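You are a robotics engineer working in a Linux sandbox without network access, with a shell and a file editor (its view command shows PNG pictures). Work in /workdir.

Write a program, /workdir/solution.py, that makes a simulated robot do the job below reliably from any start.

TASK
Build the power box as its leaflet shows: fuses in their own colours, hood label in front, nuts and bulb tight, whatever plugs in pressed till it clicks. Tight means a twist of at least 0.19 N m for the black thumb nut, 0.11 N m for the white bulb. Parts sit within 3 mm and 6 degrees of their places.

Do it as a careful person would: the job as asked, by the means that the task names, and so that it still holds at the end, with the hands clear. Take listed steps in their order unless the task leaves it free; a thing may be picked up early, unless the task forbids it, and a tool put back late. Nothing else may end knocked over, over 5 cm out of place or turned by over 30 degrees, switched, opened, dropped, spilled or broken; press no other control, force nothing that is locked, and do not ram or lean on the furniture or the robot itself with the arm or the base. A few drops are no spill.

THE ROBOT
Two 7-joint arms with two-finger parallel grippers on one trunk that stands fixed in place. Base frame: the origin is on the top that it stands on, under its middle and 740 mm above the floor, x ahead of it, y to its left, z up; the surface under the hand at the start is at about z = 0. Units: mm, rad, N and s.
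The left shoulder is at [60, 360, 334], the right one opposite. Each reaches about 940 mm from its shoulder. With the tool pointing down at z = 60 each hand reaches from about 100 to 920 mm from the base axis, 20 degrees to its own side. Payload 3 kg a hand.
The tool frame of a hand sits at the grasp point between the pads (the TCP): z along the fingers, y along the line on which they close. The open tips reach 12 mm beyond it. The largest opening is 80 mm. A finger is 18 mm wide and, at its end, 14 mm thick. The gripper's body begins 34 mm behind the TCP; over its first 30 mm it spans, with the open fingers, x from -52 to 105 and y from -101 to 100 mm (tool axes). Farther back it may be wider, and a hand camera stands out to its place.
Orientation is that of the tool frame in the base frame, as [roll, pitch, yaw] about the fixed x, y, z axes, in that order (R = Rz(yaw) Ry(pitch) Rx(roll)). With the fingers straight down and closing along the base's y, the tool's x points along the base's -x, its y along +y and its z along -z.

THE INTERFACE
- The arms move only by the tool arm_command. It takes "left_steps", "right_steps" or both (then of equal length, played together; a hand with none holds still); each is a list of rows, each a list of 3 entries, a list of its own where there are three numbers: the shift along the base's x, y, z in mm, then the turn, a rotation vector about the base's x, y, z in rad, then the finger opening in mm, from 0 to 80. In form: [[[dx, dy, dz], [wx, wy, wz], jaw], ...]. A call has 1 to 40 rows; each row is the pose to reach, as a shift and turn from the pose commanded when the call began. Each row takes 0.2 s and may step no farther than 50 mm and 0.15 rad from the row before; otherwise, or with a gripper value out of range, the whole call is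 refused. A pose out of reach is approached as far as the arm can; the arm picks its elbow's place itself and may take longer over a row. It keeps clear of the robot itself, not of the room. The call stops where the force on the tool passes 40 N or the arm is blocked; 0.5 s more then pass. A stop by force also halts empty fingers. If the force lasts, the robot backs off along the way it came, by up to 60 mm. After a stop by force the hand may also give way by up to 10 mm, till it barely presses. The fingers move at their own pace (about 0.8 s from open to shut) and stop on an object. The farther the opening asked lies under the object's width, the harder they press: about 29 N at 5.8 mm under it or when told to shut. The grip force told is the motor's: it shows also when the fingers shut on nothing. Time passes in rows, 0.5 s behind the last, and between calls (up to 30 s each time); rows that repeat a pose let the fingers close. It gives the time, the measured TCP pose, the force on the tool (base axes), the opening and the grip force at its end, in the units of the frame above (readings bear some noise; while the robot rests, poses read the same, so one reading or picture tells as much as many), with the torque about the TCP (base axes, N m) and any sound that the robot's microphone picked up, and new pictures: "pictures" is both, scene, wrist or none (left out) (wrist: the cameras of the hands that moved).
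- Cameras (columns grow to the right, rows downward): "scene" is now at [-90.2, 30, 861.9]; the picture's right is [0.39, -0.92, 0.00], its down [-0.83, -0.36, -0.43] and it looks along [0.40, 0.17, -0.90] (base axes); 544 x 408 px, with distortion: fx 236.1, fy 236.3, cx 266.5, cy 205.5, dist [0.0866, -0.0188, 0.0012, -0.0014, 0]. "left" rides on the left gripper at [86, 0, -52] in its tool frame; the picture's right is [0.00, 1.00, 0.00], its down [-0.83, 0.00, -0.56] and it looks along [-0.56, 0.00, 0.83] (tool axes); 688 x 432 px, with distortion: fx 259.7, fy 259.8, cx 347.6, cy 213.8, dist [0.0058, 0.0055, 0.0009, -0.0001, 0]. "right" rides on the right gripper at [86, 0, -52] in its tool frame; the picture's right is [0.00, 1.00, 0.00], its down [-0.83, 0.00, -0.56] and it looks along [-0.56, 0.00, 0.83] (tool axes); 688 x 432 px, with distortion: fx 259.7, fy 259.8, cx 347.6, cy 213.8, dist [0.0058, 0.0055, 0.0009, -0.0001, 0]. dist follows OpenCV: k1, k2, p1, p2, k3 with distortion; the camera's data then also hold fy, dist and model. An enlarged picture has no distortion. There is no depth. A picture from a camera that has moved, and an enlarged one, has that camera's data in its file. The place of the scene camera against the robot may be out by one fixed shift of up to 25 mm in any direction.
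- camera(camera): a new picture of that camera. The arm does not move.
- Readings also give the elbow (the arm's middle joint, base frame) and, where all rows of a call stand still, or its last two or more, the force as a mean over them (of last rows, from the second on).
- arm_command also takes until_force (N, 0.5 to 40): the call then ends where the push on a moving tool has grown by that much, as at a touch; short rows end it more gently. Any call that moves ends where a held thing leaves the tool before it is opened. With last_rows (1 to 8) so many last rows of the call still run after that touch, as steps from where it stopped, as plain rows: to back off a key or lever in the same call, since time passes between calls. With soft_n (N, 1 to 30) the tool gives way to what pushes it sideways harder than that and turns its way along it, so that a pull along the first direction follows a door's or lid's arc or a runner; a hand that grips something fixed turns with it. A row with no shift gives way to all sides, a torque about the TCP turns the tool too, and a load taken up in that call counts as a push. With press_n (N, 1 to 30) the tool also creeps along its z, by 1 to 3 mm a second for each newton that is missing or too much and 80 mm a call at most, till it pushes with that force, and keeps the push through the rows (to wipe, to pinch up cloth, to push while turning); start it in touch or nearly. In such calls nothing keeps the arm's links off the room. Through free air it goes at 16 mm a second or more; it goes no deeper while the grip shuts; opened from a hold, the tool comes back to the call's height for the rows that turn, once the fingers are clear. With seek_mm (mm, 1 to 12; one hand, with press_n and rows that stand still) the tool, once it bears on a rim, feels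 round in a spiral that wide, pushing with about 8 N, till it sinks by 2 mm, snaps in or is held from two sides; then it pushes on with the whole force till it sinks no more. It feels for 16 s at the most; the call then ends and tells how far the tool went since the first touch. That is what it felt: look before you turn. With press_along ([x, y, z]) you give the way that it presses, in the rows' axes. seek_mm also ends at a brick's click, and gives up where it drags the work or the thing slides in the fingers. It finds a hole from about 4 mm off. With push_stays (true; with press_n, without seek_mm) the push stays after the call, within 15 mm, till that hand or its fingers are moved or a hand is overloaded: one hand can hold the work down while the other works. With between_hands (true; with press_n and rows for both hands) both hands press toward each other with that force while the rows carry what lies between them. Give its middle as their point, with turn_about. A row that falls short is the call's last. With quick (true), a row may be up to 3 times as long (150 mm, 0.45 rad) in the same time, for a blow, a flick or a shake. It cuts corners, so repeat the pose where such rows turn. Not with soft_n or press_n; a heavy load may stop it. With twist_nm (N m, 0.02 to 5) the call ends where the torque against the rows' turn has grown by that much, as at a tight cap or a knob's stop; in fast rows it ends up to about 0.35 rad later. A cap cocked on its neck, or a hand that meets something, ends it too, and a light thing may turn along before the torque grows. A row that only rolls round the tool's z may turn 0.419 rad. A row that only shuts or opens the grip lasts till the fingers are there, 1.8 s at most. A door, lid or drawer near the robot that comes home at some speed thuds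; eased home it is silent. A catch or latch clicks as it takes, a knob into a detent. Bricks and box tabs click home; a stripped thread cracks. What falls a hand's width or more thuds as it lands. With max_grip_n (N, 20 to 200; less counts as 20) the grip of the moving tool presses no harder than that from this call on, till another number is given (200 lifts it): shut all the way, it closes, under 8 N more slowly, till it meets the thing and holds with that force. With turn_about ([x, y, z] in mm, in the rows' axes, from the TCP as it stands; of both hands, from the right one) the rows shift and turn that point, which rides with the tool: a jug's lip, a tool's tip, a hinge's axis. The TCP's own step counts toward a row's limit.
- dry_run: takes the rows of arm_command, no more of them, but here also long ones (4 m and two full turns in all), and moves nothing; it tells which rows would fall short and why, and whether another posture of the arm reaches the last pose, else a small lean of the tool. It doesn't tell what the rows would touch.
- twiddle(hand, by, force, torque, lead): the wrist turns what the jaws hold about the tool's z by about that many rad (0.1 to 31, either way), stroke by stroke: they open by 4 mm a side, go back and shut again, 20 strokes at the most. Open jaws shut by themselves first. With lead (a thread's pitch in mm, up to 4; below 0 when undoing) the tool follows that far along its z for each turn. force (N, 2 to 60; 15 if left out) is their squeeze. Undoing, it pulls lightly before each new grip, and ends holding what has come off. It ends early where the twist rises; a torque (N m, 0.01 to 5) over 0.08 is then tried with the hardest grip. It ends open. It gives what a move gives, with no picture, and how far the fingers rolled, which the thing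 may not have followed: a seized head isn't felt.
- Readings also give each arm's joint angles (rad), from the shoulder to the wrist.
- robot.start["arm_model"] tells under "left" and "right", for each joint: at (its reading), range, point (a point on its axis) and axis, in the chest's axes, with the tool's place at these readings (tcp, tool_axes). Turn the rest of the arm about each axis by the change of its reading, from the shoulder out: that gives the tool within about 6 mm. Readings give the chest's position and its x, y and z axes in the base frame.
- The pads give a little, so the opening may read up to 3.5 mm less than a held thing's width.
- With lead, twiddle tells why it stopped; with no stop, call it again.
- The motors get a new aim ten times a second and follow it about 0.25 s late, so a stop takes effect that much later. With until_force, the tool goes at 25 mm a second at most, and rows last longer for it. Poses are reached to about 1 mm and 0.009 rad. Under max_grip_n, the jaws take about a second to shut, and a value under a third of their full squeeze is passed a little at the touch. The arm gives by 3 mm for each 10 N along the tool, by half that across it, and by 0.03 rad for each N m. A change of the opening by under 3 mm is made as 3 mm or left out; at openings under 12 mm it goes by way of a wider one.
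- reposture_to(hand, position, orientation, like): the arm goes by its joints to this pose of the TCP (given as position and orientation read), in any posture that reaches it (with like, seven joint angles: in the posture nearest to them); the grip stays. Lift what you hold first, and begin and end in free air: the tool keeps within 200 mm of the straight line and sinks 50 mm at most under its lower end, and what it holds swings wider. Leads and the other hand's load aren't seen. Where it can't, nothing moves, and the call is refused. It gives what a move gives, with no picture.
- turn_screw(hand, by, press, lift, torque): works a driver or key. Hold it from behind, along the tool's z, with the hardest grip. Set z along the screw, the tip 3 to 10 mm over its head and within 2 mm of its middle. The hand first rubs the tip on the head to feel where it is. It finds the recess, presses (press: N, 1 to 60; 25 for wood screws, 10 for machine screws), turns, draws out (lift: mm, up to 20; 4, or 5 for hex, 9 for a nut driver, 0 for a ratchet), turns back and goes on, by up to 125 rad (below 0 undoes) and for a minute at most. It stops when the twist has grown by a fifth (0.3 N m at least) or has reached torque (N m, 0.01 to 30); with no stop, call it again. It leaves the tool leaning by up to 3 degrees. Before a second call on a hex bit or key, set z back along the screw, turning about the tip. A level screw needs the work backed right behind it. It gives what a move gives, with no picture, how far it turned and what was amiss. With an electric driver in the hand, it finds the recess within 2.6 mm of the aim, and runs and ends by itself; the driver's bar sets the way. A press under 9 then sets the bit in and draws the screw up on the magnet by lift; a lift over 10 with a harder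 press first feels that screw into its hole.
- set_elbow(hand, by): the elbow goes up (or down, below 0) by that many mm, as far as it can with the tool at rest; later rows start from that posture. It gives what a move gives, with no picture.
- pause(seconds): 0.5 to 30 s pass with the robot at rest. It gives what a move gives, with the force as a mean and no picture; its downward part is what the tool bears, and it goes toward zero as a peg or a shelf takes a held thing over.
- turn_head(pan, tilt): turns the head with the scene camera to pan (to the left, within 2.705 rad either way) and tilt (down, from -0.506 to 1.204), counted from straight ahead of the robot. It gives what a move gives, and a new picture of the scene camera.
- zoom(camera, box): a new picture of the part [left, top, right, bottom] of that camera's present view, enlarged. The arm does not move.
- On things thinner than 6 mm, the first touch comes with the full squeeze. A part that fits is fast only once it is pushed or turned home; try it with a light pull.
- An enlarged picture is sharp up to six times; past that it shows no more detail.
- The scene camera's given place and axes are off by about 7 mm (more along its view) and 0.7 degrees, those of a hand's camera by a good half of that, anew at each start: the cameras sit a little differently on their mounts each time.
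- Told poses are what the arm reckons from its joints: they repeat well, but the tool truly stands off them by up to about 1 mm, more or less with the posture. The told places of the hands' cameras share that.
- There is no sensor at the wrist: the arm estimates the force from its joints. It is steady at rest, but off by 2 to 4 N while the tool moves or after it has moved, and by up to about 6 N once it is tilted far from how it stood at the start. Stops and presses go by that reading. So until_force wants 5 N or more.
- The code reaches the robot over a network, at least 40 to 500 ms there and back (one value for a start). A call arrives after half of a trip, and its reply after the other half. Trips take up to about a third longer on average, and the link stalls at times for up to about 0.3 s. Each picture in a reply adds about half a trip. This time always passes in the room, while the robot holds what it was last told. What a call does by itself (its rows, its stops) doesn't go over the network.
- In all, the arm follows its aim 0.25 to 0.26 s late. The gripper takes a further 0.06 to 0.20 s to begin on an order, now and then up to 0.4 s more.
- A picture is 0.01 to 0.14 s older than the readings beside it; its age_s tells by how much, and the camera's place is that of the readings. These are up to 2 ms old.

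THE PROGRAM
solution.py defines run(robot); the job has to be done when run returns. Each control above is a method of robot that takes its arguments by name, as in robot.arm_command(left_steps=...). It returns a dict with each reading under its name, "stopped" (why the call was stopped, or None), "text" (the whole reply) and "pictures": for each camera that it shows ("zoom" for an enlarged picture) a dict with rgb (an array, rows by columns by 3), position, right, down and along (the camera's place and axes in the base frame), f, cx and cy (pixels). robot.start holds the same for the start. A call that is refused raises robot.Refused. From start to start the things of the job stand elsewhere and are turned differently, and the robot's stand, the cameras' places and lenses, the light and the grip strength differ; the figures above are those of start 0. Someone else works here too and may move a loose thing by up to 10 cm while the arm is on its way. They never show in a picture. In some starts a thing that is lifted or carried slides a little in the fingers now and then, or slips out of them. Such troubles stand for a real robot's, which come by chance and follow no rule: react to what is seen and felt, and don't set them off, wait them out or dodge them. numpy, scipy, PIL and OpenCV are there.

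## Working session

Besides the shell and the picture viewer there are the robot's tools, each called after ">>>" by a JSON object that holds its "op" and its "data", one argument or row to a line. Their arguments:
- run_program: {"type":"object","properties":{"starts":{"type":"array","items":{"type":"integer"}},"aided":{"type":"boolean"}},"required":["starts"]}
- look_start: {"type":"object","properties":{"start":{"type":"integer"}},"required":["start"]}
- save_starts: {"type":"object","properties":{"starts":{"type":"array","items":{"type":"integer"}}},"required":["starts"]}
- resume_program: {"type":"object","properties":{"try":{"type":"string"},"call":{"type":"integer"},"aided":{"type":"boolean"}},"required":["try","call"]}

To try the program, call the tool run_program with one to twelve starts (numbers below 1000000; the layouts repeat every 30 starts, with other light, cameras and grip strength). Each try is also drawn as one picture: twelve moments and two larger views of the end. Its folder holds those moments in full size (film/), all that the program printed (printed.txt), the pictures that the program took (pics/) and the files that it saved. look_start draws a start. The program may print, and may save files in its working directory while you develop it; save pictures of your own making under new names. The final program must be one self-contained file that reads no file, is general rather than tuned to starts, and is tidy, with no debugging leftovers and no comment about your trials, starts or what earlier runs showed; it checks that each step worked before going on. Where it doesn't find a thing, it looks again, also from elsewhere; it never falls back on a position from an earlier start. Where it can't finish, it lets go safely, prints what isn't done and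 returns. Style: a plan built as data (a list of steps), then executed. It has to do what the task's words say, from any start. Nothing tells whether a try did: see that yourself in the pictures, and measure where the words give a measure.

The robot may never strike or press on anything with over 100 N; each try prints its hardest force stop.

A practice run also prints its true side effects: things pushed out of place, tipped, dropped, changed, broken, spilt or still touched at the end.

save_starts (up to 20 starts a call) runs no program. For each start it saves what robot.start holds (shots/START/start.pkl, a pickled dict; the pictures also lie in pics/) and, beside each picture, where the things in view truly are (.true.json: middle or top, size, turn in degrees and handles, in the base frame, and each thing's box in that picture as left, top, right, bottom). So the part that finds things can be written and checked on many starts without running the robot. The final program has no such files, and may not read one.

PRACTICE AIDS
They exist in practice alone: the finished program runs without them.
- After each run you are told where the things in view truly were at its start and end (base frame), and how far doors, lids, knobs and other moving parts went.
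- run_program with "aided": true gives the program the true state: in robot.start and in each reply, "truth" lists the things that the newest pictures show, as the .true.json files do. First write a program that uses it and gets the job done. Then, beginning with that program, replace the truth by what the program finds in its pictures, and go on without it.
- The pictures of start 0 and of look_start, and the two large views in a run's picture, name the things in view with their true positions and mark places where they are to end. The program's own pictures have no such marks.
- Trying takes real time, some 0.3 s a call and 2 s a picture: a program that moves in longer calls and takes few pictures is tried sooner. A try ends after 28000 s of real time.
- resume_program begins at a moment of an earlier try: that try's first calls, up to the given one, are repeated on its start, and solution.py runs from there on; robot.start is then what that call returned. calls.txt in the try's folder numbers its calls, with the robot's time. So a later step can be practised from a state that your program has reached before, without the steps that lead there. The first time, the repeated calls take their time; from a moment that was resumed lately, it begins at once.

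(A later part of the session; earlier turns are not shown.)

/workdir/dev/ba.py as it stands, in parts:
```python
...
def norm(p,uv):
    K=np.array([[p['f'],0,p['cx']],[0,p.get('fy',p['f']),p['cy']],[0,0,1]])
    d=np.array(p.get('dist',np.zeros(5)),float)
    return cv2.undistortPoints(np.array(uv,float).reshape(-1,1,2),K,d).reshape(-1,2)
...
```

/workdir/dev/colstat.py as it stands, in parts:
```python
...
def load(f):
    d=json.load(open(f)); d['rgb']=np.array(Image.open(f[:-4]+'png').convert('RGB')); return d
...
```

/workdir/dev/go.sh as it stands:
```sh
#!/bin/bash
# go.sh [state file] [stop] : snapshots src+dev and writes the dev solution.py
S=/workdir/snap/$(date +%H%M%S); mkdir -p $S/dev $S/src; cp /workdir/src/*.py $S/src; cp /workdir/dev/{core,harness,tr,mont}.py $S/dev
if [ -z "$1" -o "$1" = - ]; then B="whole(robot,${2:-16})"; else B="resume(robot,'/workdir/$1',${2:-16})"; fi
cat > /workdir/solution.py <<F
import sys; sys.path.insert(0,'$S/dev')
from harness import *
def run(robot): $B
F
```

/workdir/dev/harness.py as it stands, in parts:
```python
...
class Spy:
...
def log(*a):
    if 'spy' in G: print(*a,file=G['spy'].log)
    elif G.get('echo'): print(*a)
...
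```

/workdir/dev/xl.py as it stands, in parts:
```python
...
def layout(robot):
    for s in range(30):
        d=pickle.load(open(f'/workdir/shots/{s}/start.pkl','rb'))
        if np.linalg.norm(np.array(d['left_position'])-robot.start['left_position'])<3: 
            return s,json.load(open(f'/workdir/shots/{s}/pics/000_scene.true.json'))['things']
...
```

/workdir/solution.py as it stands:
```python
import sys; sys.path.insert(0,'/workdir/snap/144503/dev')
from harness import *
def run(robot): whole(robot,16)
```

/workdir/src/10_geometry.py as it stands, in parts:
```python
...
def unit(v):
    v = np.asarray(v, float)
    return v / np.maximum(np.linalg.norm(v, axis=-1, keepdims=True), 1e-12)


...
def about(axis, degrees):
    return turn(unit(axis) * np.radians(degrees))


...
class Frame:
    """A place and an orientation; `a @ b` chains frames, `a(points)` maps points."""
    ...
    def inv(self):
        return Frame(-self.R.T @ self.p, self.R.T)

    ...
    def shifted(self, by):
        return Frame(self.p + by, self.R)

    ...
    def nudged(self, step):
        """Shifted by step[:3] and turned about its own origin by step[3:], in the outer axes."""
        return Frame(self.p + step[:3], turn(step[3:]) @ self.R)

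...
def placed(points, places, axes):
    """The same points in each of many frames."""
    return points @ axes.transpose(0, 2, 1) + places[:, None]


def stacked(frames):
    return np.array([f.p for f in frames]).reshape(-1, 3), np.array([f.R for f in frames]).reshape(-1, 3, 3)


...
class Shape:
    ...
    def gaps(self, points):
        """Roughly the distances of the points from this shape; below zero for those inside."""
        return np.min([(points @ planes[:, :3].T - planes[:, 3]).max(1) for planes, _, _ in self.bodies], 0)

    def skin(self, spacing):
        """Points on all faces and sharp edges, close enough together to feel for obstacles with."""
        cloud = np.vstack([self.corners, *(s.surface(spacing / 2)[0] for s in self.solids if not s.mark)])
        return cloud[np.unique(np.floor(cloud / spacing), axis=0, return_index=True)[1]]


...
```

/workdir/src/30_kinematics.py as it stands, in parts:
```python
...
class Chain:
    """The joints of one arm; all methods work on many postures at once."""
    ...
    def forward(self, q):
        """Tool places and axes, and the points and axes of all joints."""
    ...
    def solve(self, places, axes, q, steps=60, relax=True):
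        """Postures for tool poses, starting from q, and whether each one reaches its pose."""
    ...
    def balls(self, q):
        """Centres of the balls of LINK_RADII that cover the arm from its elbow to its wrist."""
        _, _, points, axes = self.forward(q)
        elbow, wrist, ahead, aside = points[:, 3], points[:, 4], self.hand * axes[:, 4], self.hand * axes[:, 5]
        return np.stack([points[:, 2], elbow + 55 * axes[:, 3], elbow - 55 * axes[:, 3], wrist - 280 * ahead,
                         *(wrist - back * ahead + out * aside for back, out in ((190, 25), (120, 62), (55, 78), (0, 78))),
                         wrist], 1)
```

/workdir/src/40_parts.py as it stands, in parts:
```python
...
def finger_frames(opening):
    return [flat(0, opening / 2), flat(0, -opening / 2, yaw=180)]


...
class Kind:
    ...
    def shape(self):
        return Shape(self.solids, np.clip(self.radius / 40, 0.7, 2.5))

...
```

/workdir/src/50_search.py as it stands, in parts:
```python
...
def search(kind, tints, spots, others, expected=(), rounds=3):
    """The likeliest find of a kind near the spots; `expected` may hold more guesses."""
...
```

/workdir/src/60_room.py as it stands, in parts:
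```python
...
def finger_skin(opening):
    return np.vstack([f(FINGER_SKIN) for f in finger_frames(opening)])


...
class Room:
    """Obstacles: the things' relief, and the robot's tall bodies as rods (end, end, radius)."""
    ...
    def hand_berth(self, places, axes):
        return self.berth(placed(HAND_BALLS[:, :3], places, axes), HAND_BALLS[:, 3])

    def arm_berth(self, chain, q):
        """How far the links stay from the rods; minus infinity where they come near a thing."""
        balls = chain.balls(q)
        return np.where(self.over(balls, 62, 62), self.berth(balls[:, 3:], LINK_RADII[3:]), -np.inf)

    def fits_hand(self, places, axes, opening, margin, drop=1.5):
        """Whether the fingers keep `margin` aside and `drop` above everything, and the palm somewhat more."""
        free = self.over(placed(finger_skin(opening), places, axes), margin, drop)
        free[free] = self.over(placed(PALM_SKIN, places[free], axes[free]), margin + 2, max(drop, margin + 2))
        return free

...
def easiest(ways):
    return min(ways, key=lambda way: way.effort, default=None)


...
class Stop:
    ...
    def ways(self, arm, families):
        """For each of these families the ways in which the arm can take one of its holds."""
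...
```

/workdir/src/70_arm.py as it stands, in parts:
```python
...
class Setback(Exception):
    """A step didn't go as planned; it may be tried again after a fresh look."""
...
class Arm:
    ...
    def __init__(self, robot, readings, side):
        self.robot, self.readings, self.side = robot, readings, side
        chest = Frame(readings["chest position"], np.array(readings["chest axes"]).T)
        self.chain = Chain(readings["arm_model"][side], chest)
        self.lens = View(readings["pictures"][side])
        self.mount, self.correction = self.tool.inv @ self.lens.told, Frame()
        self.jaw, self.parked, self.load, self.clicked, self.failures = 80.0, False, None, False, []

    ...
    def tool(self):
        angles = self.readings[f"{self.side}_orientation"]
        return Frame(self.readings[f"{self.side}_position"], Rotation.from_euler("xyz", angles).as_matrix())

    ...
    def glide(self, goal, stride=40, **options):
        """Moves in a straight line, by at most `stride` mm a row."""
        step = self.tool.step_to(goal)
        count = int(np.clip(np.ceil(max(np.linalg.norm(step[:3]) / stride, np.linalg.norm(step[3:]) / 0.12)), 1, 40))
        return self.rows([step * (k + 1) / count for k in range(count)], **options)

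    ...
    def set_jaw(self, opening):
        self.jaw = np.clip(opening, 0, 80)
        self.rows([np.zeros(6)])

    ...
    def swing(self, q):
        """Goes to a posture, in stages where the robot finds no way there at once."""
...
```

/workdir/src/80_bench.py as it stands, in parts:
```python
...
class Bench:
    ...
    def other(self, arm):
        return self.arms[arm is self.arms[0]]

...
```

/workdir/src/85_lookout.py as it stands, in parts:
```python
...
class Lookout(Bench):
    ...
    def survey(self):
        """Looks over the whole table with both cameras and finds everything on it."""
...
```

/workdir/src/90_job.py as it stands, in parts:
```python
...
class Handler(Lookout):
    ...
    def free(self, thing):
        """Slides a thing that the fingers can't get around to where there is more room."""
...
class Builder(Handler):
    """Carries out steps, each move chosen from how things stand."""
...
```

```bash
cd /workdir; cat > dev/probe.py <<'E'
from harness import *
import re
def probe(robot,limit=900):
    spy=Spy(robot); b=Builder(spy); b.survey(); t0=time.time(); S=[]; RP=[]
    seed=int(abs(robot.start['left_position'][0]*10+robot.start['right_position'][1]*100)); rng=np.random.default_rng(seed)
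    def dump(): pickle.dump(dict(S=S,RP=RP,chains={a.side:(robot.start['arm_model'][a.side],robot.start['chest position'],robot.start['chest axes']) for a in b.arms}),open('probe.pkl','wb'))
    rp=Arm.reposture
    def rep(arm,q):
        q0=arm.q; ok=rp(arm,q); RP.append(dict(side=arm.side,q0=q0,q=q,oq=b.other(arm).q,ok=ok,got=arm.q)); return ok
    Arm.reposture=rep
    def rec(arm,stopped,tag):
        m=re.search(r'row ([\d, ]+) \(row \d+: (.*?); short by ([\d.]+)',arm.readings['text'])
        S.append(dict(side=arm.side,q=arm.q,oq=b.other(arm).q,tool=(arm.tool.p,arm.tool.R),otool=(b.other(arm).tool.p,b.other(arm).tool.R),jaw=arm.opening,ojaw=b.other(arm).opening,
            why=m[2] if m else 'free',rows=m[1] if m else '',stopped=stopped,tag=tag,text=arm.readings['text'][-400:] if stopped else ''))
        return m
    def berth(arm,room,tools,q0):
        P,A=stacked(tools); q,ok=arm.chain.solve(P,A,np.tile(q0,(len(P),1)),12,relax=False)
        return np.where(ok&room.fits_hand(P,A,arm.opening,8,8),np.minimum(room.hand_berth(P,A),room.arm_berth(arm.chain,q)),np.nan)
    def hands():
        for n in range(10**6):
            if time.time()-t0>limit*.3: return
            A=b.arms[n//4%2]; B=b.other(A); s=1 if A.side=='left' else -1; c=np.array([430,0,380.])
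            def lean(sg,deg): return about(Z,rng.uniform(-15,15))@about(X,-sg*deg)@about(Y,180)@about(Z,rng.choice([0,90,180,270]))
            tA=Frame(c,lean(s,rng.uniform(40,85))); RB=lean(-s,rng.uniform(25,75)); tB=Frame(c+rng.normal(size=3)*6,RB)
            try:
                for arm,t,back in((A,tA,130),(B,tB,130)):
                    pre=t@Frame((0,0,-back)); w=easiest(b.ways(arm,[pre],0,rng.uniform(15,55)))
                    if w is None: raise Setback('no way')
                    arm.swing(w.q); arm.set_jaw(w.jaw)
                A.glide(tA); st=B.glide(tB@Frame((0,0,-60))); 
                if not rec(B,st,'hand') and not st: rec(B,B.glide(tB,12,until_force=7),'hand')
                B.glide(tB@Frame((0,0,-130))); A.glide(tA@Frame((0,0,-130)))
            except Setback as e: log('!!',e)
            dump()
    hands()
    for arm in b.arms: 
        try: arm.glide(arm.tool.shifted((0,150 if arm.side=='left' else -150,30)))
        except Setback: pass
    n=0
    while time.time()-t0<limit:
        arm=b.arms[(seed+n//25)%2]; o=b.other(arm)
        if n%25==0: core.PARKED[0]=rng.choice([-2.2,-2.6]); o.parked=False
        n+=1
        P=rng.uniform((-10,-650,15),(330,650,260),(150,3)); T=[Frame(p,about(Z,rng.uniform(0,360))@about(Y,180+rng.choice([0,rng.uniform(-65,65),rng.uniform(-65,65)]))) for p in P]
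        room=b.room(arm); W=[w for w in b.ways(arm,T,0,40) if 30<berth(arm,room,[w.tool],w.q)[0]<75]
        if not W: continue
        try:
            b.go(W[0])
            for k in range(6):
                t=arm.tool; room=b.room(arm,standing=True); dirs=unit(rng.normal(size=(14,3))); spin=rng.normal(size=3)*.12
                path=berth(arm,room,[t.nudged(np.r_[d*110,spin]*s) for d in dirs for s in np.linspace(.1,1,10)],arm.q).reshape(14,10)
                good=[(i,j) for i in range(14) for j in range(10) if path[i,j]<-22 and not np.isnan(path[i,:j+1]).any()]
                if not good: break
                i,j=min(good,key=lambda g:g[1]+rng.uniform(0,4))
                st=arm.glide(t.nudged(np.r_[dirs[i]*110,spin]*(j+1)/10),30); rec(arm,st,'body')
                st=arm.glide(t); rec(arm,st,'back')
        except Setback as e: log('!!',e)
        dump()
    dump(); import collections; print(dict(collections.Counter((s['tag'],s['why'][-12:]) for s in S if s['tag']!='back')),len(RP))
E
dev/go.sh; S=$(ls -d snap/* | tail -1); S=$(grep -o "/workdir/snap/[0-9]*" solution.py); cp dev/probe.py $S/dev/; sed -i 's/from harness import \*/from probe import */; s/whole(robot,16)/probe(robot,900)/' solution.py; cat solution.py
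```

```text
import sys; sys.path.insert(0,'/workdir/snap/153150/dev')
from probe import *
def run(robot): probe(robot,900)
```

>>> {"op": "run_program", "data": {
  "starts": [120,121,122,124,125,127,141,143]
}}

```text
start 120: the program ran to its end; ended at 1879 s after 1045 calls; force stops 4, the hardest at 59 N; side effects: none; picture: runs/041_start120/film.png
truly, at the start (base frame, mm): power box chassis middle [252.0, 179.0, 51.0], turned -95.0 degrees; large blue cell middle [94.0, 80.0, 34.0], turned -170.0 degrees; large blue cell middle [262.0, -22.0, 34.0], turned 94.0 degrees; large blue cell middle [249.0, -90.0, 34.0], turned 104.0 degrees; large blue cell middle [538.0, -120.0, 34.0], turned 176.0 degrees; large blue cell middle [84.0, -116.0, 34.0], turned -70.0 degrees; large blue cell middle [542.0, -62.0, 34.0], turned 120.0 degrees; contact plate middle [421.0, 328.0, 9.0], turned -102.0 degrees; red fuse middle [395.0, 30.0, 25.0], turned -90.0 degrees; blue fuse middle [395.0, -30.0, 25.0], turned -90.0 degrees; yellow relay middle [437.0, 187.0, 20.0], turned 88.0 degrees; charger board middle [395.0, -139.0, 34.0], turned -90.0 degrees; black thumb nut middle [388.0, 158.0, 8.0], turned -121.0 degrees; black thumb nut middle [456.0, 141.0, 8.0], turned 101.0 degrees; orange hood middle [387.0, 592.0, 68.0], turned 128.0 degrees; red isolator plug middle [395.0, -190.0, 27.0], turned -90.0 degrees
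truly, at the end (base frame, mm): power box chassis middle [252.0, 179.0, 51.0], turned -95.0 degrees; large blue cell middle [94.0, 80.0, 34.0], turned -170.0 degrees; large blue cell middle [262.0, -22.0, 34.0], turned 94.0 degrees; large blue cell middle [249.0, -90.0, 34.0], turned 104.0 degrees; large blue cell middle [538.0, -120.0, 34.0], turned 176.0 degrees; large blue cell middle [84.0, -116.0, 34.0], turned -70.0 degrees; large blue cell middle [542.0, -62.0, 34.0], turned 120.0 degrees; contact plate middle [421.0, 328.0, 9.0], turned -102.0 degrees; red fuse middle [395.0, 30.0, 25.0], turned -90.0 degrees; blue fuse middle [395.0, -30.0, 25.0], turned -90.0 degrees; yellow relay middle [437.0, 187.0, 20.0], turned 88.0 degrees; charger board middle [395.0, -139.0, 34.0], turned -90.0 degrees; black thumb nut middle [456.0, 141.0, 8.0], turned 101.0 degrees; orange hood middle [387.0, 592.0, 68.0], turned 128.0 degrees; red isolator plug middle [395.0, -190.0, 27.0], turned -90.0 degrees; white bulb middle [248.0, -204.0, 33.0], turned -11.0 degrees
{('hand', 'free'): 62, ('body', 'he other arm'): 76, ('body', 'free'): 14, ('body', "robot's body"): 57} 328

start 121: the program ran to its end; ended at 1792 s after 1013 calls; force stops 2, the hardest at 56 N; side effects: none; picture: runs/041_start121/film.png
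truly, at the start (base frame, mm): power box chassis middle [216.0, -108.0, 51.0], turned -119.0 degrees; large blue cell middle [537.0, -439.0, 34.0], turned 174.0 degrees; large blue cell middle [302.0, -327.0, 34.0], turned -110.0 degrees; large blue cell middle [587.0, -523.0, 34.0], turned 139.0 degrees; large blue cell middle [421.0, -642.0, 34.0], turned 78.0 degrees; large blue cell middle [240.0, -607.0, 34.0], turned -12.0 degrees; contact plate middle [434.0, -21.0, 9.0], turned -95.0 degrees; red fuse middle [435.0, -311.0, 25.0], turned -91.0 degrees; blue fuse middle [434.0, -371.0, 25.0], turned -91.0 degrees; yellow relay middle [302.0, -486.0, 20.0], turned -111.0 degrees; charger board middle [432.0, -480.0, 34.0], turned -91.0 degrees; black thumb nut middle [466.0, -160.0, 8.0], turned -93.0 degrees; black thumb nut middle [408.0, -210.0, 8.0], turned -172.0 degrees; orange hood middle [307.0, 267.0, 68.0], turned -129.0 degrees; red isolator plug middle [449.0, -596.0, 12.0], turned -7.0 degrees; white bulb middle [346.0, -564.0, 33.0], turned 72.0 degrees
truly, at the end (base frame, mm): power box chassis middle [216.0, -108.0, 51.0], turned -119.0 degrees; large blue cell middle [185.0, -526.0, 34.0], turned -51.0 degrees; large blue cell middle [537.0, -439.0, 34.0], turned 174.0 degrees; large blue cell middle [302.0, -327.0, 34.0], turned -110.0 degrees; large blue cell middle [587.0, -523.0, 34.0], turned 139.0 degrees; large blue cell middle [240.0, -607.0, 34.0], turned -12.0 degrees; contact plate middle [434.0, -21.0, 9.0], turned -95.0 degrees; red fuse middle [435.0, -311.0, 25.0], turned -91.0 degrees; blue fuse middle [434.0, -371.0, 25.0], turned -91.0 degrees; yellow relay middle [302.0, -486.0, 20.0], turned -111.0 degrees; black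 thumb nut middle [466.0, -160.0, 8.0], turned -93.0 degrees; black thumb nut middle [408.0, -210.0, 8.0], turned -172.0 degrees; orange hood middle [307.0, 267.0, 68.0], turned -129.0 degrees
{('hand', 'free'): 64, ('body', 'he other arm'): 76, ('body', "robot's body"): 41, ('body', 'free'): 6} 346

start 122: the program ran to its end; ended at 1833 s after 977 calls; force stops 1, the hardest at 40 N; side effects: none; picture: runs/041_start122/film.png
truly, at the start (base frame, mm): power box chassis middle [302.0, 302.0, 51.0], turned 88.0 degrees; large blue cell middle [149.0, 168.0, 34.0], turned 0.0 degrees; large blue cell middle [640.0, -3.0, 34.0], turned -102.0 degrees; large blue cell middle [89.0, 86.0, 34.0], turned 32.0 degrees; large blue cell middle [365.0, 100.0, 34.0], turned 74.0 degrees; large blue cell middle [222.0, -145.0, 34.0], turned 168.0 degrees; large blue cell middle [237.0, 78.0, 34.0], turned 76.0 degrees; contact plate middle [460.0, 348.0, 9.0], turned 105.0 degrees; red fuse middle [500.0, 198.0, 5.0], turned -18.0 degrees; blue fuse middle [445.0, 20.0, 25.0], turned -90.0 degrees; yellow relay middle [375.0, -4.0, 20.0], turned -19.0 degrees; charger board middle [445.0, -89.0, 34.0], turned -90.0 degrees; black thumb nut middle [420.0, 219.0, 8.0], turned -72.0 degrees; black thumb nut middle [495.0, 160.0, 8.0], turned -87.0 degrees; orange hood middle [208.0, 616.0, 68.0], turned 158.0 degrees; red isolator plug middle [443.0, -220.0, 21.0], turned 138.0 degrees
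truly, at the end (base frame, mm): power box chassis middle [302.0, 302.0, 51.0], turned 88.0 degrees; large blue cell middle [149.0, 168.0, 34.0], turned 0.0 degrees; large blue cell middle [640.0, -3.0, 34.0], turned -102.0 degrees; large blue cell middle [89.0, 86.0, 34.0], turned 32.0 degrees; large blue cell middle [365.0, 100.0, 34.0], turned 74.0 degrees; large blue cell middle [222.0, -145.0, 34.0], turned 168.0 degrees; large blue cell middle [237.0, 78.0, 34.0], turned 76.0 degrees; contact plate middle [460.0, 348.0, 9.0], turned 105.0 degrees; red fuse middle [500.0, 198.0, 5.0], turned -18.0 degrees; blue fuse middle [445.0, 20.0, 25.0], turned -90.0 degrees; yellow relay middle [375.0, -4.0, 20.0], turned -19.0 degrees; charger board middle [445.0, -89.0, 34.0], turned -90.0 degrees; black thumb nut middle [420.0, 219.0, 8.0], turned -72.0 degrees; black thumb nut middle [495.0, 160.0, 8.0], turned -87.0 degrees; orange hood middle [208.0, 616.0, 68.0], turned 158.0 degrees; red isolator plug middle [443.0, -220.0, 21.0], turned 138.0 degrees
{('hand', 'free'): 61, ('body', "robot's body"): 72, ('body', 'free'): 10, ('body', 'he other arm'): 70} 266

start 124: the program ran to its end; ended at 1843 s after 990 calls; force stops 3, the hardest at 59 N; side effects: none; picture: runs/041_start124/film.png
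truly, at the start (base frame, mm): power box chassis middle [305.0, 250.0, 51.0], turned -90.0 degrees; large blue cell middle [170.0, 254.0, 34.0], turned 58.0 degrees; large blue cell middle [158.0, -39.0, 34.0], turned -2.0 degrees; large blue cell middle [503.0, -257.0, 34.0], turned 132.0 degrees; large blue cell middle [177.0, 183.0, 34.0], turned 99.0 degrees; large blue cell middle [138.0, 17.0, 34.0], turned -114.0 degrees; large blue cell middle [206.0, -94.0, 34.0], turned -32.0 degrees; contact plate middle [455.0, 419.0, 9.0], turned 104.0 degrees; red fuse middle [457.0, 95.0, 25.0], turned -91.0 degrees; blue fuse middle [456.0, -35.0, 26.0], turned -18.0 degrees; yellow relay middle [543.0, 22.0, 14.0], turned 47.0 degrees; charger board middle [455.0, -73.0, 34.0], turned -91.0 degrees; black thumb nut middle [458.0, 274.0, 8.0], turned -99.0 degrees; black thumb nut middle [422.0, 171.0, 8.0], turned -110.0 degrees; orange hood middle [280.0, 590.0, 68.0], turned -100.0 degrees; red isolator plug middle [381.0, -106.0, 21.0], turned 11.0 degrees
truly, at the end (base frame, mm): power box chassis middle [305.0, 250.0, 51.0], turned -90.0 degrees; large blue cell middle [170.0, 254.0, 34.0], turned 58.0 degrees; large blue cell middle [158.0, -39.0, 34.0], turned -2.0 degrees; large blue cell middle [177.0, 183.0, 34.0], turned 99.0 degrees; large blue cell middle [138.0, 17.0, 34.0], turned -114.0 degrees; large blue cell middle [206.0, -94.0, 34.0], turned -32.0 degrees; contact plate middle [455.0, 419.0, 9.0], turned 104.0 degrees; red fuse middle [457.0, 95.0, 25.0], turned -91.0 degrees; yellow relay middle [543.0, 22.0, 14.0], turned 47.0 degrees; charger board middle [455.0, -73.0, 34.0], turned -91.0 degrees; black thumb nut middle [458.0,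 274.0, 8.0], turned -99.0 degrees; black thumb nut middle [422.0, 171.0, 8.0], turned -110.0 degrees; orange hood middle [280.0, 590.0, 68.0], turned -100.0 degrees; red isolator plug middle [381.0, -106.0, 21.0], turned 11.0 degrees; white bulb middle [270.0, -175.0, 33.0], turned 6.0 degrees; wooden bulb holder middle [280.0, -126.0, 11.0], turned -100.0 degrees
{('hand', 'free'): 61, ('body', 'free'): 15, ('body', 'he other arm'): 79, ('body', "robot's body"): 52} 288

start 125: the program ran to its end; ended at 1795 s after 1150 calls; force stops 5, the hardest at 58 N; side effects: none; picture: runs/041_start125/film.png
truly, at the start (base frame, mm): power box chassis middle [147.0, -34.0, 51.0], turned 93.0 degrees; large blue cell middle [276.0, -81.0, 34.0], turned -177.0 degrees; large blue cell middle [254.0, -490.0, 34.0], turned 18.0 degrees; large blue cell middle [301.0, -662.0, 34.0], turned 160.0 degrees; large blue cell middle [274.0, -421.0, 34.0], turned -156.0 degrees; large blue cell middle [358.0, -427.0, 34.0], turned 104.0 degrees; contact plate middle [415.0, -34.0, 9.0], turned -82.0 degrees; red fuse middle [473.0, -365.0, 25.0], turned -94.0 degrees; blue fuse middle [469.0, -425.0, 25.0], turned -94.0 degrees; yellow relay middle [290.0, -311.0, 20.0], turned 159.0 degrees; charger board middle [462.0, -534.0, 34.0], turned -94.0 degrees; black thumb nut middle [358.0, -229.0, 8.0], turned -73.0 degrees; black thumb nut middle [336.0, -184.0, 8.0], turned -92.0 degrees; orange hood middle [414.0, 166.0, 68.0], turned 0.0 degrees; red isolator plug middle [459.0, -585.0, 27.0], turned -94.0 degrees; white bulb middle [361.0, -596.0, 33.0], turned -145.0 degrees
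truly, at the end (base frame, mm): power box chassis middle [147.0, -34.0, 51.0], turned 93.0 degrees; large blue cell middle [276.0, -81.0, 34.0], turned -177.0 degrees; large blue cell middle [254.0, -490.0, 34.0], turned 18.0 degrees; large blue cell middle [274.0, -421.0, 34.0], turned -156.0 degrees; large blue cell middle [358.0, -427.0, 34.0], turned 104.0 degrees; contact plate middle [415.0, -34.0, 9.0], turned -82.0 degrees; red fuse middle [473.0, -365.0, 25.0], turned -94.0 degrees; blue fuse middle [469.0, -425.0, 25.0], turned -94.0 degrees; yellow relay middle [290.0, -311.0, 20.0], turned 159.0 degrees; charger board middle [462.0, -534.0, 34.0], turned -94.0 degrees; black thumb nut middle [358.0, -229.0, 8.0], turned -73.0 degrees; black thumb nut middle [336.0, -184.0, 8.0], turned -92.0 degrees; orange hood middle [414.0, 166.0, 68.0], turned 0.0 degrees; red isolator plug middle [459.0, -585.0, 27.0], turned -94.0 degrees; white bulb middle [400.0, -642.0, 27.0], turned -134.0 degrees
{('hand', 'free'): 65, ('body', 'free'): 20, ('body', 'he other arm'): 77, ('body', "robot's body"): 76} 361

start 127: the program ran to its end; ended at 1886 s after 1074 calls; force stops 1, the hardest at 54 N; side effects: none; picture: runs/041_start127/film.png
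truly, at the start (base frame, mm): power box chassis middle [170.0, -103.0, 51.0], turned -85.0 degrees; large blue cell middle [611.0, -408.0, 34.0], turned 142.0 degrees; large blue cell middle [287.0, -546.0, 34.0], turned 95.0 degrees; large blue cell middle [387.0, -600.0, 34.0], turned -30.0 degrees; large blue cell middle [332.0, -201.0, 34.0], turned -165.0 degrees; large blue cell middle [234.0, -320.0, 34.0], turned -60.0 degrees; contact plate middle [351.0, -36.0, 9.0], turned 83.0 degrees; red fuse middle [451.0, -247.0, 25.0], turned -90.0 degrees; blue fuse middle [451.0, -307.0, 25.0], turned -90.0 degrees; yellow relay middle [297.0, -303.0, 20.0], turned 53.0 degrees; charger board middle [451.0, -415.0, 34.0], turned -90.0 degrees; black thumb nut middle [435.0, 57.0, 8.0], turned -129.0 degrees; black thumb nut middle [455.0, -23.0, 8.0], turned 36.0 degrees; orange hood middle [335.0, 275.0, 68.0], turned -128.0 degrees; red isolator plug middle [451.0, -467.0, 27.0], turned -90.0 degrees; white bulb middle [275.0, -431.0, 39.0], turned -124.0 degrees
truly, at the end (base frame, mm): power box chassis middle [170.0, -103.0, 51.0], turned -85.0 degrees; large blue cell middle [611.0, -408.0, 34.0], turned 142.0 degrees; large blue cell middle [287.0, -546.0, 34.0], turned 95.0 degrees; large blue cell middle [387.0, -600.0, 34.0], turned -30.0 degrees; large blue cell middle [332.0, -201.0, 34.0], turned -165.0 degrees; large blue cell middle [234.0, -320.0, 34.0], turned -60.0 degrees; contact plate middle [351.0, -36.0, 9.0], turned 83.0 degrees; red fuse middle [451.0, -247.0, 25.0], turned -90.0 degrees; blue fuse middle [451.0, -307.0, 25.0], turned -90.0 degrees; yellow relay middle [297.0, -303.0, 20.0], turned 53.0 degrees; charger board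 middle [451.0, -415.0, 34.0], turned -90.0 degrees; black thumb nut middle [435.0, 57.0, 8.0], turned -129.0 degrees; black thumb nut middle [455.0, -23.0, 8.0], turned 36.0 degrees; orange hood middle [335.0, 275.0, 68.0], turned -128.0 degrees; white bulb middle [275.0, -431.0, 39.0], turned -124.0 degrees
{('hand', 'free'): 67, ('body', "robot's body"): 55, ('body', 'he other arm'): 49, ('body', 'free'): 15} 399

start 141: the program ran to its end; ended at 1878 s after 1101 calls; force stops 1, the hardest at 60 N; side effects: none; picture: runs/041_start141/film.png
truly, at the start (base frame, mm): power box chassis middle [218.0, 111.0, 51.0], turned 176.0 degrees; large blue cell middle [237.0, -209.0, 34.0], turned -71.0 degrees; large blue cell middle [558.0, -294.0, 34.0], turned -50.0 degrees; large blue cell middle [539.0, -357.0, 34.0], turned -30.0 degrees; large blue cell middle [308.0, -87.0, 34.0], turned -39.0 degrees; large blue cell middle [240.0, -50.0, 34.0], turned -10.0 degrees; large blue cell middle [310.0, -248.0, 34.0], turned 2.0 degrees; contact plate middle [460.0, 205.0, 9.0], turned -73.0 degrees; red fuse middle [333.0, -200.0, 5.0], turned -12.0 degrees; blue fuse middle [434.0, -197.0, 25.0], turned -92.0 degrees; yellow relay middle [188.0, -98.0, 20.0], turned -83.0 degrees; charger board middle [430.0, -305.0, 34.0], turned -92.0 degrees; black thumb nut middle [481.0, -10.0, 8.0], turned -99.0 degrees; black thumb nut middle [428.0, 60.0, 8.0], turned -102.0 degrees; orange hood middle [364.0, 477.0, 68.0], turned -60.0 degrees; red isolator plug middle [407.0, -457.0, 21.0], turned 58.0 degrees
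truly, at the end (base frame, mm): power box chassis middle [218.0, 111.0, 51.0], turned 176.0 degrees; large blue cell middle [237.0, -209.0, 34.0], turned -71.0 degrees; large blue cell middle [558.0, -294.0, 34.0], turned -50.0 degrees; large blue cell middle [539.0, -357.0, 34.0], turned -30.0 degrees; large blue cell middle [310.0, -248.0, 34.0], turned 2.0 degrees; contact plate middle [460.0, 205.0, 9.0], turned -73.0 degrees; red fuse middle [333.0, -200.0, 5.0], turned -12.0 degrees; blue fuse middle [434.0, -197.0, 25.0], turned -92.0 degrees; charger board middle [430.0, -305.0, 34.0], turned -92.0 degrees; black thumb nut middle [481.0, -10.0, 8.0], turned -99.0 degrees; black thumb nut middle [428.0, 60.0, 8.0], turned -102.0 degrees; orange hood middle [364.0, 477.0, 68.0], turned -60.0 degrees; red isolator plug middle [407.0, -457.0, 21.0], turned 58.0 degrees; white bulb middle [360.0, -360.0, 19.0], turned -104.0 degrees
{('hand', 'free'): 71, ('body', 'free'): 16, ('body', "robot's body"): 84, ('body', 'he other arm'): 76} 299

start 143: the program ran to its end; ended at 1876 s after 1078 calls; force stops 1, the hardest at 40 N; side effects: none; picture: runs/041_start143/film.png
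truly, at the start (base frame, mm): power box chassis middle [290.0, 148.0, 51.0], turned -94.0 degrees; large blue cell middle [269.0, -367.0, 34.0], turned 175.0 degrees; large blue cell middle [377.0, -47.0, 34.0], turned -63.0 degrees; large blue cell middle [352.0, -339.0, 34.0], turned -116.0 degrees; large blue cell middle [151.0, -246.0, 34.0], turned 133.0 degrees; large blue cell middle [175.0, -67.0, 34.0], turned 56.0 degrees; large blue cell middle [492.0, -336.0, 34.0], turned 168.0 degrees; contact plate middle [478.0, 266.0, 9.0], turned -97.0 degrees; red fuse middle [447.0, 53.0, 15.0], turned 42.0 degrees; blue fuse middle [460.0, -162.0, 26.0], turned 177.0 degrees; yellow relay middle [156.0, -177.0, 20.0], turned -18.0 degrees; charger board middle [477.0, -199.0, 34.0], turned -93.0 degrees; black thumb nut middle [414.0, 135.0, 8.0], turned -114.0 degrees; black thumb nut middle [412.0, 74.0, 8.0], turned 72.0 degrees; orange hood middle [291.0, 569.0, 68.0], turned -62.0 degrees; red isolator plug middle [475.0, -250.0, 27.0], turned -93.0 degrees
truly, at the end (base frame, mm): power box chassis middle [290.0, 148.0, 51.0], turned -94.0 degrees; large blue cell middle [269.0, -367.0, 34.0], turned 175.0 degrees; large blue cell middle [151.0, -246.0, 34.0], turned 133.0 degrees; large blue cell middle [175.0, -67.0, 34.0], turned 56.0 degrees; large blue cell middle [492.0, -336.0, 34.0], turned 168.0 degrees; contact plate middle [478.0, 266.0, 9.0], turned -97.0 degrees; yellow relay middle [156.0, -177.0, 20.0], turned -18.0 degrees; charger board middle [477.0, -199.0, 34.0], turned -93.0 degrees; black thumb nut middle [414.0, 135.0, 8.0], turned -114.0 degrees; black thumb nut middle [412.0, 74.0, 8.0], turned 72.0 degrees; orange hood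 middle [291.0, 569.0, 68.0], turned -62.0 degrees; red isolator plug middle [475.0, -250.0, 27.0], turned -93.0 degrees; wooden fuse holder middle [480.0, -140.0, 10.0], turned -93.0 degrees
{('hand', 'free'): 68, ('body', "robot's body"): 67, ('body', 'free'): 10, ('body', 'he other arm'): 64} 355
```

```bash
cd /workdir/dev; cat > pr.py <<'E'
from harness import *
import collections
S=[];RP=[]
for f in sorted(glob.glob('/workdir/runs/041*/probe.pkl')):
    d=pickle.load(open(f,'rb')); C={s:Chain(m,Frame(p,np.array(a).T)) for s,(m,p,a) in d['chains'].items()}
    for s in d['S']+d['RP']: s['c']=C[s['side']]; s['oc']=C['left' if s['side']=='right' else 'right']
    S+=d['S']; RP+=d['RP']
class A: pass
def rods(c,q): a=A(); a.chain=c; return Arm.rods(a,q)
def cur(s,q=None):
    q=s['q'] if q is None else q
    room=Room(None,[*TRUNK,*rods(s['oc'],s['oq'])]); P,R,_,_=s['c'].forward(q[None])
    return room.hand_berth(P,R)[0],room.berth(s['c'].balls(q[None])[:,3:],LINK_RADII[3:])[0]
E
cat > t.py <<'E'
from pr import *
print([np.round(s['c'].shoulder,1) for s in S[::400]], S[0]['c'].low,S[0]['c'].high)
g=collections.defaultdict(list)
for s in S:
    if s['tag']!='hand': g[s['tag'],s['why'][:40],bool(s['stopped'])].append(min(cur(s)))
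for k,v in g.items(): print(k,len(v),np.round(np.percentile(v,[0,5,25,50,75,95,100])))
for ok in (True,False):
    v=[min(cur(s,s['q'])) for s in RP if s['ok']==ok]; print('repost',ok,len(v),np.round(np.percentile(v,[0,1,5,25,50,75,95,100])))
g=collections.defaultdict(list)
for s in S:
    if s['tag']=='hand':
        a,b=Frame(*s['tool']),Frame(*s['otool']); rel=b.inv@a
        mine=np.vstack([PALM.skin(3),np.vstack([f(FINGER.skin(1.5)) for f in finger_frames(s['jaw'])])]) if s['stopped'] else np.vstack([PALM_SKIN,finger_skin(s['jaw'])])
        P=rel(mine); pg=PALM.gaps(P).min(); fg=min(FINGER.gaps(f.inv(P)).min() for f in finger_frames(s['ojaw']))
        g[s['stopped'][:30],'palm' if pg<fg else 'finger'].append(min(pg,fg))
for k,v in g.items(): print(k,len(v),np.round(np.percentile(v,[0,5,25,50,75,95,100]),1))
E
python t.py; sed -n '135,200p' ../src/10_geometry.py | grep -n -A8 'def gaps'; grep -A12 'def gaps' ../src/10_geometry.py; grep -A8 'def skin' ../src/10_geometry.py
```

```text
[array([  60. , -359.9,  334.2]), array([ 60.1, 360. , 334. ]), array([ 60.1, 359.7, 334.2]), array([ 59.9, 360. , 334.1]), array([  60.1, -360. ,  334. ]), array([  59.9, -360.2,  334. ]), array([ 60.1, 360.2, 334. ]), array([  60.1, -360. ,  334. ])] [-2.86 -1.73 -2.86  0.1  -2.86 -0.58 -3.65] [2.86 1.73 2.86 3.04 2.86 3.12 2.08]
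('body', 'the arm would meet the other arm', False) 564 [-27. -13.  -6.  -1.   4.  15.  29.]
('back', 'free', False) 1177 [  4.  26.  37.  45.  55.  70. 110.]
('body', 'free', False) 106 [-31.  -5.   3.   5.  11.  66. 109.]
('body', "the arm would meet the robot's body", False) 504 [-23. -13.  -4.  -1.   2.   7.  57.]
('body', 'the arm would meet the other arm', True) 3 [-6. -5.  0.  6.  9. 12. 13.]
repost True 2246 [-22.  18.  34.  56.  85. 144. 279. 330.]
repost False 396 [13. 13. 31. 41. 46. 57. 69. 81.]
('stopped in row 2 (right hand):', 'palm') 26 [-11.9  -5.9  -3.7  -1.7   0.3   1.2   1.5]
('', 'finger') 155 [-0.   2.6 13.  20.4 29.2 40.5 46. ]
('stopped in row 5 (right hand):', 'finger') 12 [0.1 0.6 1.  1.4 2.  3.2 3.3]
('', 'palm') 130 [-9.4 -4.9 -0.2  8.4 21.1 32.2 39.1]
('stopped in row 6 (right hand):', 'finger') 7 [0.1 0.4 1.1 1.3 2.1 4.4 5.1]
('stopped in row 6 (right hand):', 'palm') 6 [-11.1  -8.4  -0.3   1.6   4.2   5.    5.2]
('stopped in row 3 (left hand): ', 'finger') 13 [0.2 0.4 0.9 1.8 2.  2.9 3.1]
('stopped in row 4 (left hand): ', 'finger') 14 [0.3 1.  1.4 1.7 2.8 3.2 3.4]
('stopped in row 5 (left hand): ', 'finger') 20 [0.2 0.2 0.8 1.5 2.9 3.5 6.4]
('stopped in row 5 (left hand): ', 'palm') 13 [-12.5 -12.3  -8.5  -5.3   0.3   2.6   3.5]
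('stopped in row 4 (right hand):', 'palm') 11 [-9.3 -9.1 -8.3 -4.5  0.   1.9  2.3]
('stopped in row 4 (right hand):', 'finger') 20 [-0.2 -0.   1.3  2.   2.5  4.   4. ]
('stopped in row 5 (right hand):', 'palm') 10 [-12.8 -11.5  -8.   -2.4  -0.5   4.    5.8]
('stopped in row 2 (left hand): ', 'palm') 25 [-7.4 -6.1 -2.3 -0.4  0.5  1.5  1.6]
('stopped in row 3 (right hand):', 'finger') 10 [0.6 0.6 1.6 2.2 2.3 3.4 4.2]
('stopped in row 4 (left hand): ', 'palm') 7 [-8.2 -8.1 -6.9 -2.1 -1.1  0.3  0.7]
('stopped in row 3 (right hand):', 'palm') 14 [-12.7 -11.9  -9.3  -8.4  -1.    0.4   1. ]
('stopped in row 6 (left hand): ', 'palm') 6 [-11.6  -8.6   0.4   1.3   1.7   3.9   4.6]
('stopped in row 3 (left hand): ', 'palm') 7 [-11.4 -10.9  -9.   -1.7  -1.4   0.7   1.6]
('stopped in row 1 (right hand):', 'finger') 1 [0.6 0.6 0.6 0.6 0.6 0.6 0.6]
('stopped in row 6 (left hand): ', 'finger') 4 [0.4 0.4 0.7 1.4 2.1 2.3 2.3]
('stopped in row 2 (right hand):', 'finger') 2 [0.7 0.7 0.8 0.9 1.1 1.2 1.2]
('stopped in row 1 (left hand): ', 'palm') 2 [-1.4 -1.3 -0.6  0.2  1.   1.7  1.9]
('stopped in row 2 (left hand): ', 'finger') 2 [0.8 0.9 1.1 1.4 1.6 1.9 1.9]
('stopped in row 1 (left hand): ', 'finger') 1 [1.4 1.4 1.4 1.4 1.4 1.4 1.4]
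('stopped in row 1 (right hand):', 'palm') 1 [-0.8 -0.8 -0.8 -0.8 -0.8 -0.8 -0.8]
    def gaps(self, points):
        """Roughly the distances of the points from this shape; below zero for those inside."""
        return np.min([(points @ planes[:, :3].T - planes[:, 3]).max(1) for planes, _, _ in self.bodies], 0)

    def skin(self, spacing):
        """Points on all faces and sharp edges, close enough together to feel for obstacles with."""
        cloud = np.vstack([self.corners, *(s.surface(spacing / 2)[0] for s in self.solids if not s.mark)])
        return cloud[np.unique(np.floor(cloud / spacing), axis=0, return_index=True)[1]]


class Lines:
    """Straight edges that always show."""

    def skin(self, spacing):
        """Points on all faces and sharp edges, close enough together to feel for obstacles with."""
        cloud = np.vstack([self.corners, *(s.surface(spacing / 2)[0] for s in self.solids if not s.mark)])
        return cloud[np.unique(np.floor(cloud / spacing), axis=0, return_index=True)[1]]


class Lines:
    """Straight edges that always show."""
```

```bash
cd /workdir/dev; cat > fitc.py <<'E'
from pr import *
from scipy.optimize import least_squares
class Set:
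    def __init__(s,S,key='q'):
        FK=lambda c,q:[v[0] for v in c.forward(q[None])]
        s.me=[np.array(v) for v in zip(*[FK(x['c'],x[key]) for x in S])]; s.ot=[np.array(v) for v in zip(*[FK(x['oc'],x['oq']) for x in S])]
        s.h=np.array([x['c'].hand for x in S])[:,None]; s.oh=np.array([x['oc'].hand for x in S])[:,None]; s.N=len(S); s.jaw=np.array([x.get('jaw',40) for x in S])
P0=dict(py=78,pz=-58,pz2=-80,pr=24,pr2=24,cx=88,cz=-58,cr=19,bx=-40,br=18,l7=48,l7z=-140,l7b=48,l7bz=-250,w6=48,w5=43,w5o=78,w4=43,w4b=55,w4o=78,fb=43,fbo=62,fr=12,
  col=73,colz=140,sh=73,shl=81,shl2=81,b0=112,b0z=104,b0x=58,b1=105,b1x=-20,b1z=20,b2=100,b2x=58,b2z=30,m0=0,m1=-165,mr=24,my=1,bar=38,barx=10,barz=75,cyl=62,cylz=20,oth=0,up=60)
def model(p,s):
    me,ot,N=s.me,s.ot,s.N
    T=lambda pts:placed(np.array(pts,float),me[0],me[1]); W=me[2][:,4]; fa=me[3][:,4]*s.h; side=me[3][:,5]*s.h; st=lambda *v:np.stack(v,1)
    balls={'palm':(T([(0,y*p['py'],p['pz']) for y in(-1,-.5,0,.5,1)]),p['pr']),'palm2':(T([(0,y*p['py'],p['pz2']) for y in(-1,-.5,0,.5,1)]),p['pr2']),'cam':(T([(p['cx'],0,p['cz']),(60,0,-85)]),p['cr']),'box':(T([(p['bx'],0,-65)]),p['br']),
      'l7':(T([(0,0,p['l7z'])]),p['l7']),'l7b':(T([(0,0,z) for z in((p['l7z']+p['l7bz'])/2,p['l7bz'])]),p['l7b']),'fin':(T([(0,25,0),(0,-25,0),(0,36,-28),(0,-36,-28)]),p['fr']),'l6':(st(W),p['w6']),'w5':(st(W+p['w5o']*side),p['w5']),
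      'w4':(st(W+p['w4o']*side-p['w4b']*fa),p['w4']),'fb':(st(W-120*fa+p['fbo']*side,W-190*fa+25*side,W-280*fa),p['fb'])}
    rods={}
    for nm,a,h,e in(('',me,s.h,0),('o',ot,s.oh,p['oth'])):
        O=a[2][:,0]; c=lambda x,z,dy=0:np.c_[np.full(N,x),O[:,1]+dy,np.full(N,z)]; ax=a[3][:,1]*h
        rods.update({nm+'col':(c(60,p['colz']),O,p['col']+e),nm+'b0':(c(p['b0x'],0),c(p['b0x'],p['b0z']),p['b0']),nm+'b1':(c(p['b1x'],p['b1z']),c(p['b1x']+40,p['b1z']),p['b1']),nm+'b2':(c(p['b2x'],0),c(p['b2x'],p['b2z']),p['b2'])})
        if nm: rods.update({'osh':(O-p['shl']*ax,O+p['shl2']*ax,p['sh']),'oup':(O,a[2][:,2],p['up'])})
    c=lambda x,z,y=0:np.tile([x,y,z],(N,1))
    rods.update({'mastl':(c(p['m0'],100,p['my']),c(p['m1'],860,p['my']),p['mr']),'mastr':(c(p['m0'],100,-p['my']),c(p['m1'],860,-p['my']),p['mr']),'bar':(c(-60,p['barz']),c(p['barx'],p['barz']),p['bar']),'cyl':(c(0,0),c(0,p['cylz']),p['cyl'])})
    out={}
    B=np.concatenate([b for b,_ in balls.values()],1); R=np.concatenate([[r]*b.shape[1] for b,r in balls.values()]); names=[m for m,(b,_) in balls.items() for _ in range(b.shape[1])]
    V=[]
    for o,(a,e,rr) in rods.items():
        d=B-a[:,None]; sp=(e-a)[:,None]; d=d-np.clip((d*sp).sum(-1)/(sp*sp).sum(-1),0,1)[...,None]*sp; V.append(np.linalg.norm(d,axis=2)-R-rr)
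    return np.stack(V,1).reshape(N,-1),[(o,m) for o in rods for m in names]
if __name__=='__main__':
    B=[s for s in S if s['tag']=='body' and not s['stopped']]; free=np.array([s['why']=='free' for s in B]); s=Set(B)
    x0=np.array(list(P0.values()),float)
    def f(x):
        d=model(dict(zip(P0,x)),s)[0].min(1); return np.r_[np.where(free,np.minimum(d,0),d),(x-x0)*.15]
    r=least_squares(f,x0+.01,loss='soft_l1',f_scale=3,x_scale=5,diff_step=None); p=dict(zip(P0,r.x)); print({k:round(v) for k,v in p.items()}); pickle.dump(p,open('fitc.pkl','wb'))
    V,K=model(p,s); res=collections.defaultdict(list); r2=collections.defaultdict(list)
    for i in range(s.N):
        k=K[V[i].argmin()]; res['free' if free[i] else (k[0],B[i]['why'][-4:])].append(V[i].min())
        if not free[i]: r2[k[1]].append(V[i].min())
    for R in(res,r2):
        for k in R: print(k,len(R[k]),np.round(np.percentile(R[k],[0,10,50,90,100])))
E
python fitc.py
```

```text
{'py': 78, 'pz': -55, 'pz2': -98, 'pr': 23, 'pr2': 21, 'cx': 88, 'cz': -71, 'cr': 19, 'bx': -25, 'br': 30, 'l7': 43, 'l7z': -142, 'l7b': 41, 'l7bz': -244, 'w6': 49, 'w5': 52, 'w5o': 77, 'w4': 42, 'w4b': 58, 'w4o': 76, 'fb': 44, 'fbo': 62, 'fr': 12, 'col': 71, 'colz': 140, 'sh': 77, 'shl': 103, 'shl2': 74, 'b0': 113, 'b0z': 105, 'b0x': 58, 'b1': 105, 'b1x': -20, 'b1z': 20, 'b2': 100, 'b2x': 58, 'b2z': 30, 'm0': 6, 'm1': -169, 'mr': 17, 'my': -2, 'bar': 38, 'barx': 10, 'barz': 75, 'cyl': 62, 'cylz': 20, 'oth': -1, 'up': 70}
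('osh', ' arm') 366 [-15.  -6.   0.   7.  22.]
free 106 [-22.  -2.   1.  46. 112.]
('ob0', 'body') 188 [-16.  -5.   1.   6.   9.]
('mastr', 'body') 124 [-9. -4.  0.  3. 20.]
('ob0', ' arm') 63 [-16. -11.  -2.   6.  19.]
('mastl', 'body') 144 [-7. -3.  0.  3. 21.]
('ocol', ' arm') 115 [-21. -12.  -0.  14.  22.]
('b0', 'body') 21 [-17. -15.   1.   6.  12.]
('col', 'body') 19 [-20. -13.  -0.  55.  59.]
('oup', ' arm') 19 [-9. -3.  1.  7.  8.]
('osh', 'body') 7 [-4. -3. -0.  3.  5.]
('mastl', ' arm') 1 [-0. -0. -0. -0. -0.]
('ocol', 'body') 1 [-12. -12. -12. -12. -12.]
w5 126 [-10.  -4.   0.   4.  12.]
l7b 115 [-11.  -4.  -0.   6.  11.]
palm 345 [-16.  -8.   0.   6.  57.]
fin 93 [-20.  -4.  -0.   5.  59.]
w4 3 [0. 0. 0. 0. 0.]
cam 159 [-21.  -8.  -0.  11.  22.]
palm2 170 [-13.  -7.  -0.   9.  19.]
l7 10 [-5. -5.  0.  4. 21.]
box 42 [-9. -6.  0.  3.  9.]
l6 3 [-1. -1. -0.  1.  1.]
fb 2 [-0.  0.  1.  2.  2.]
```

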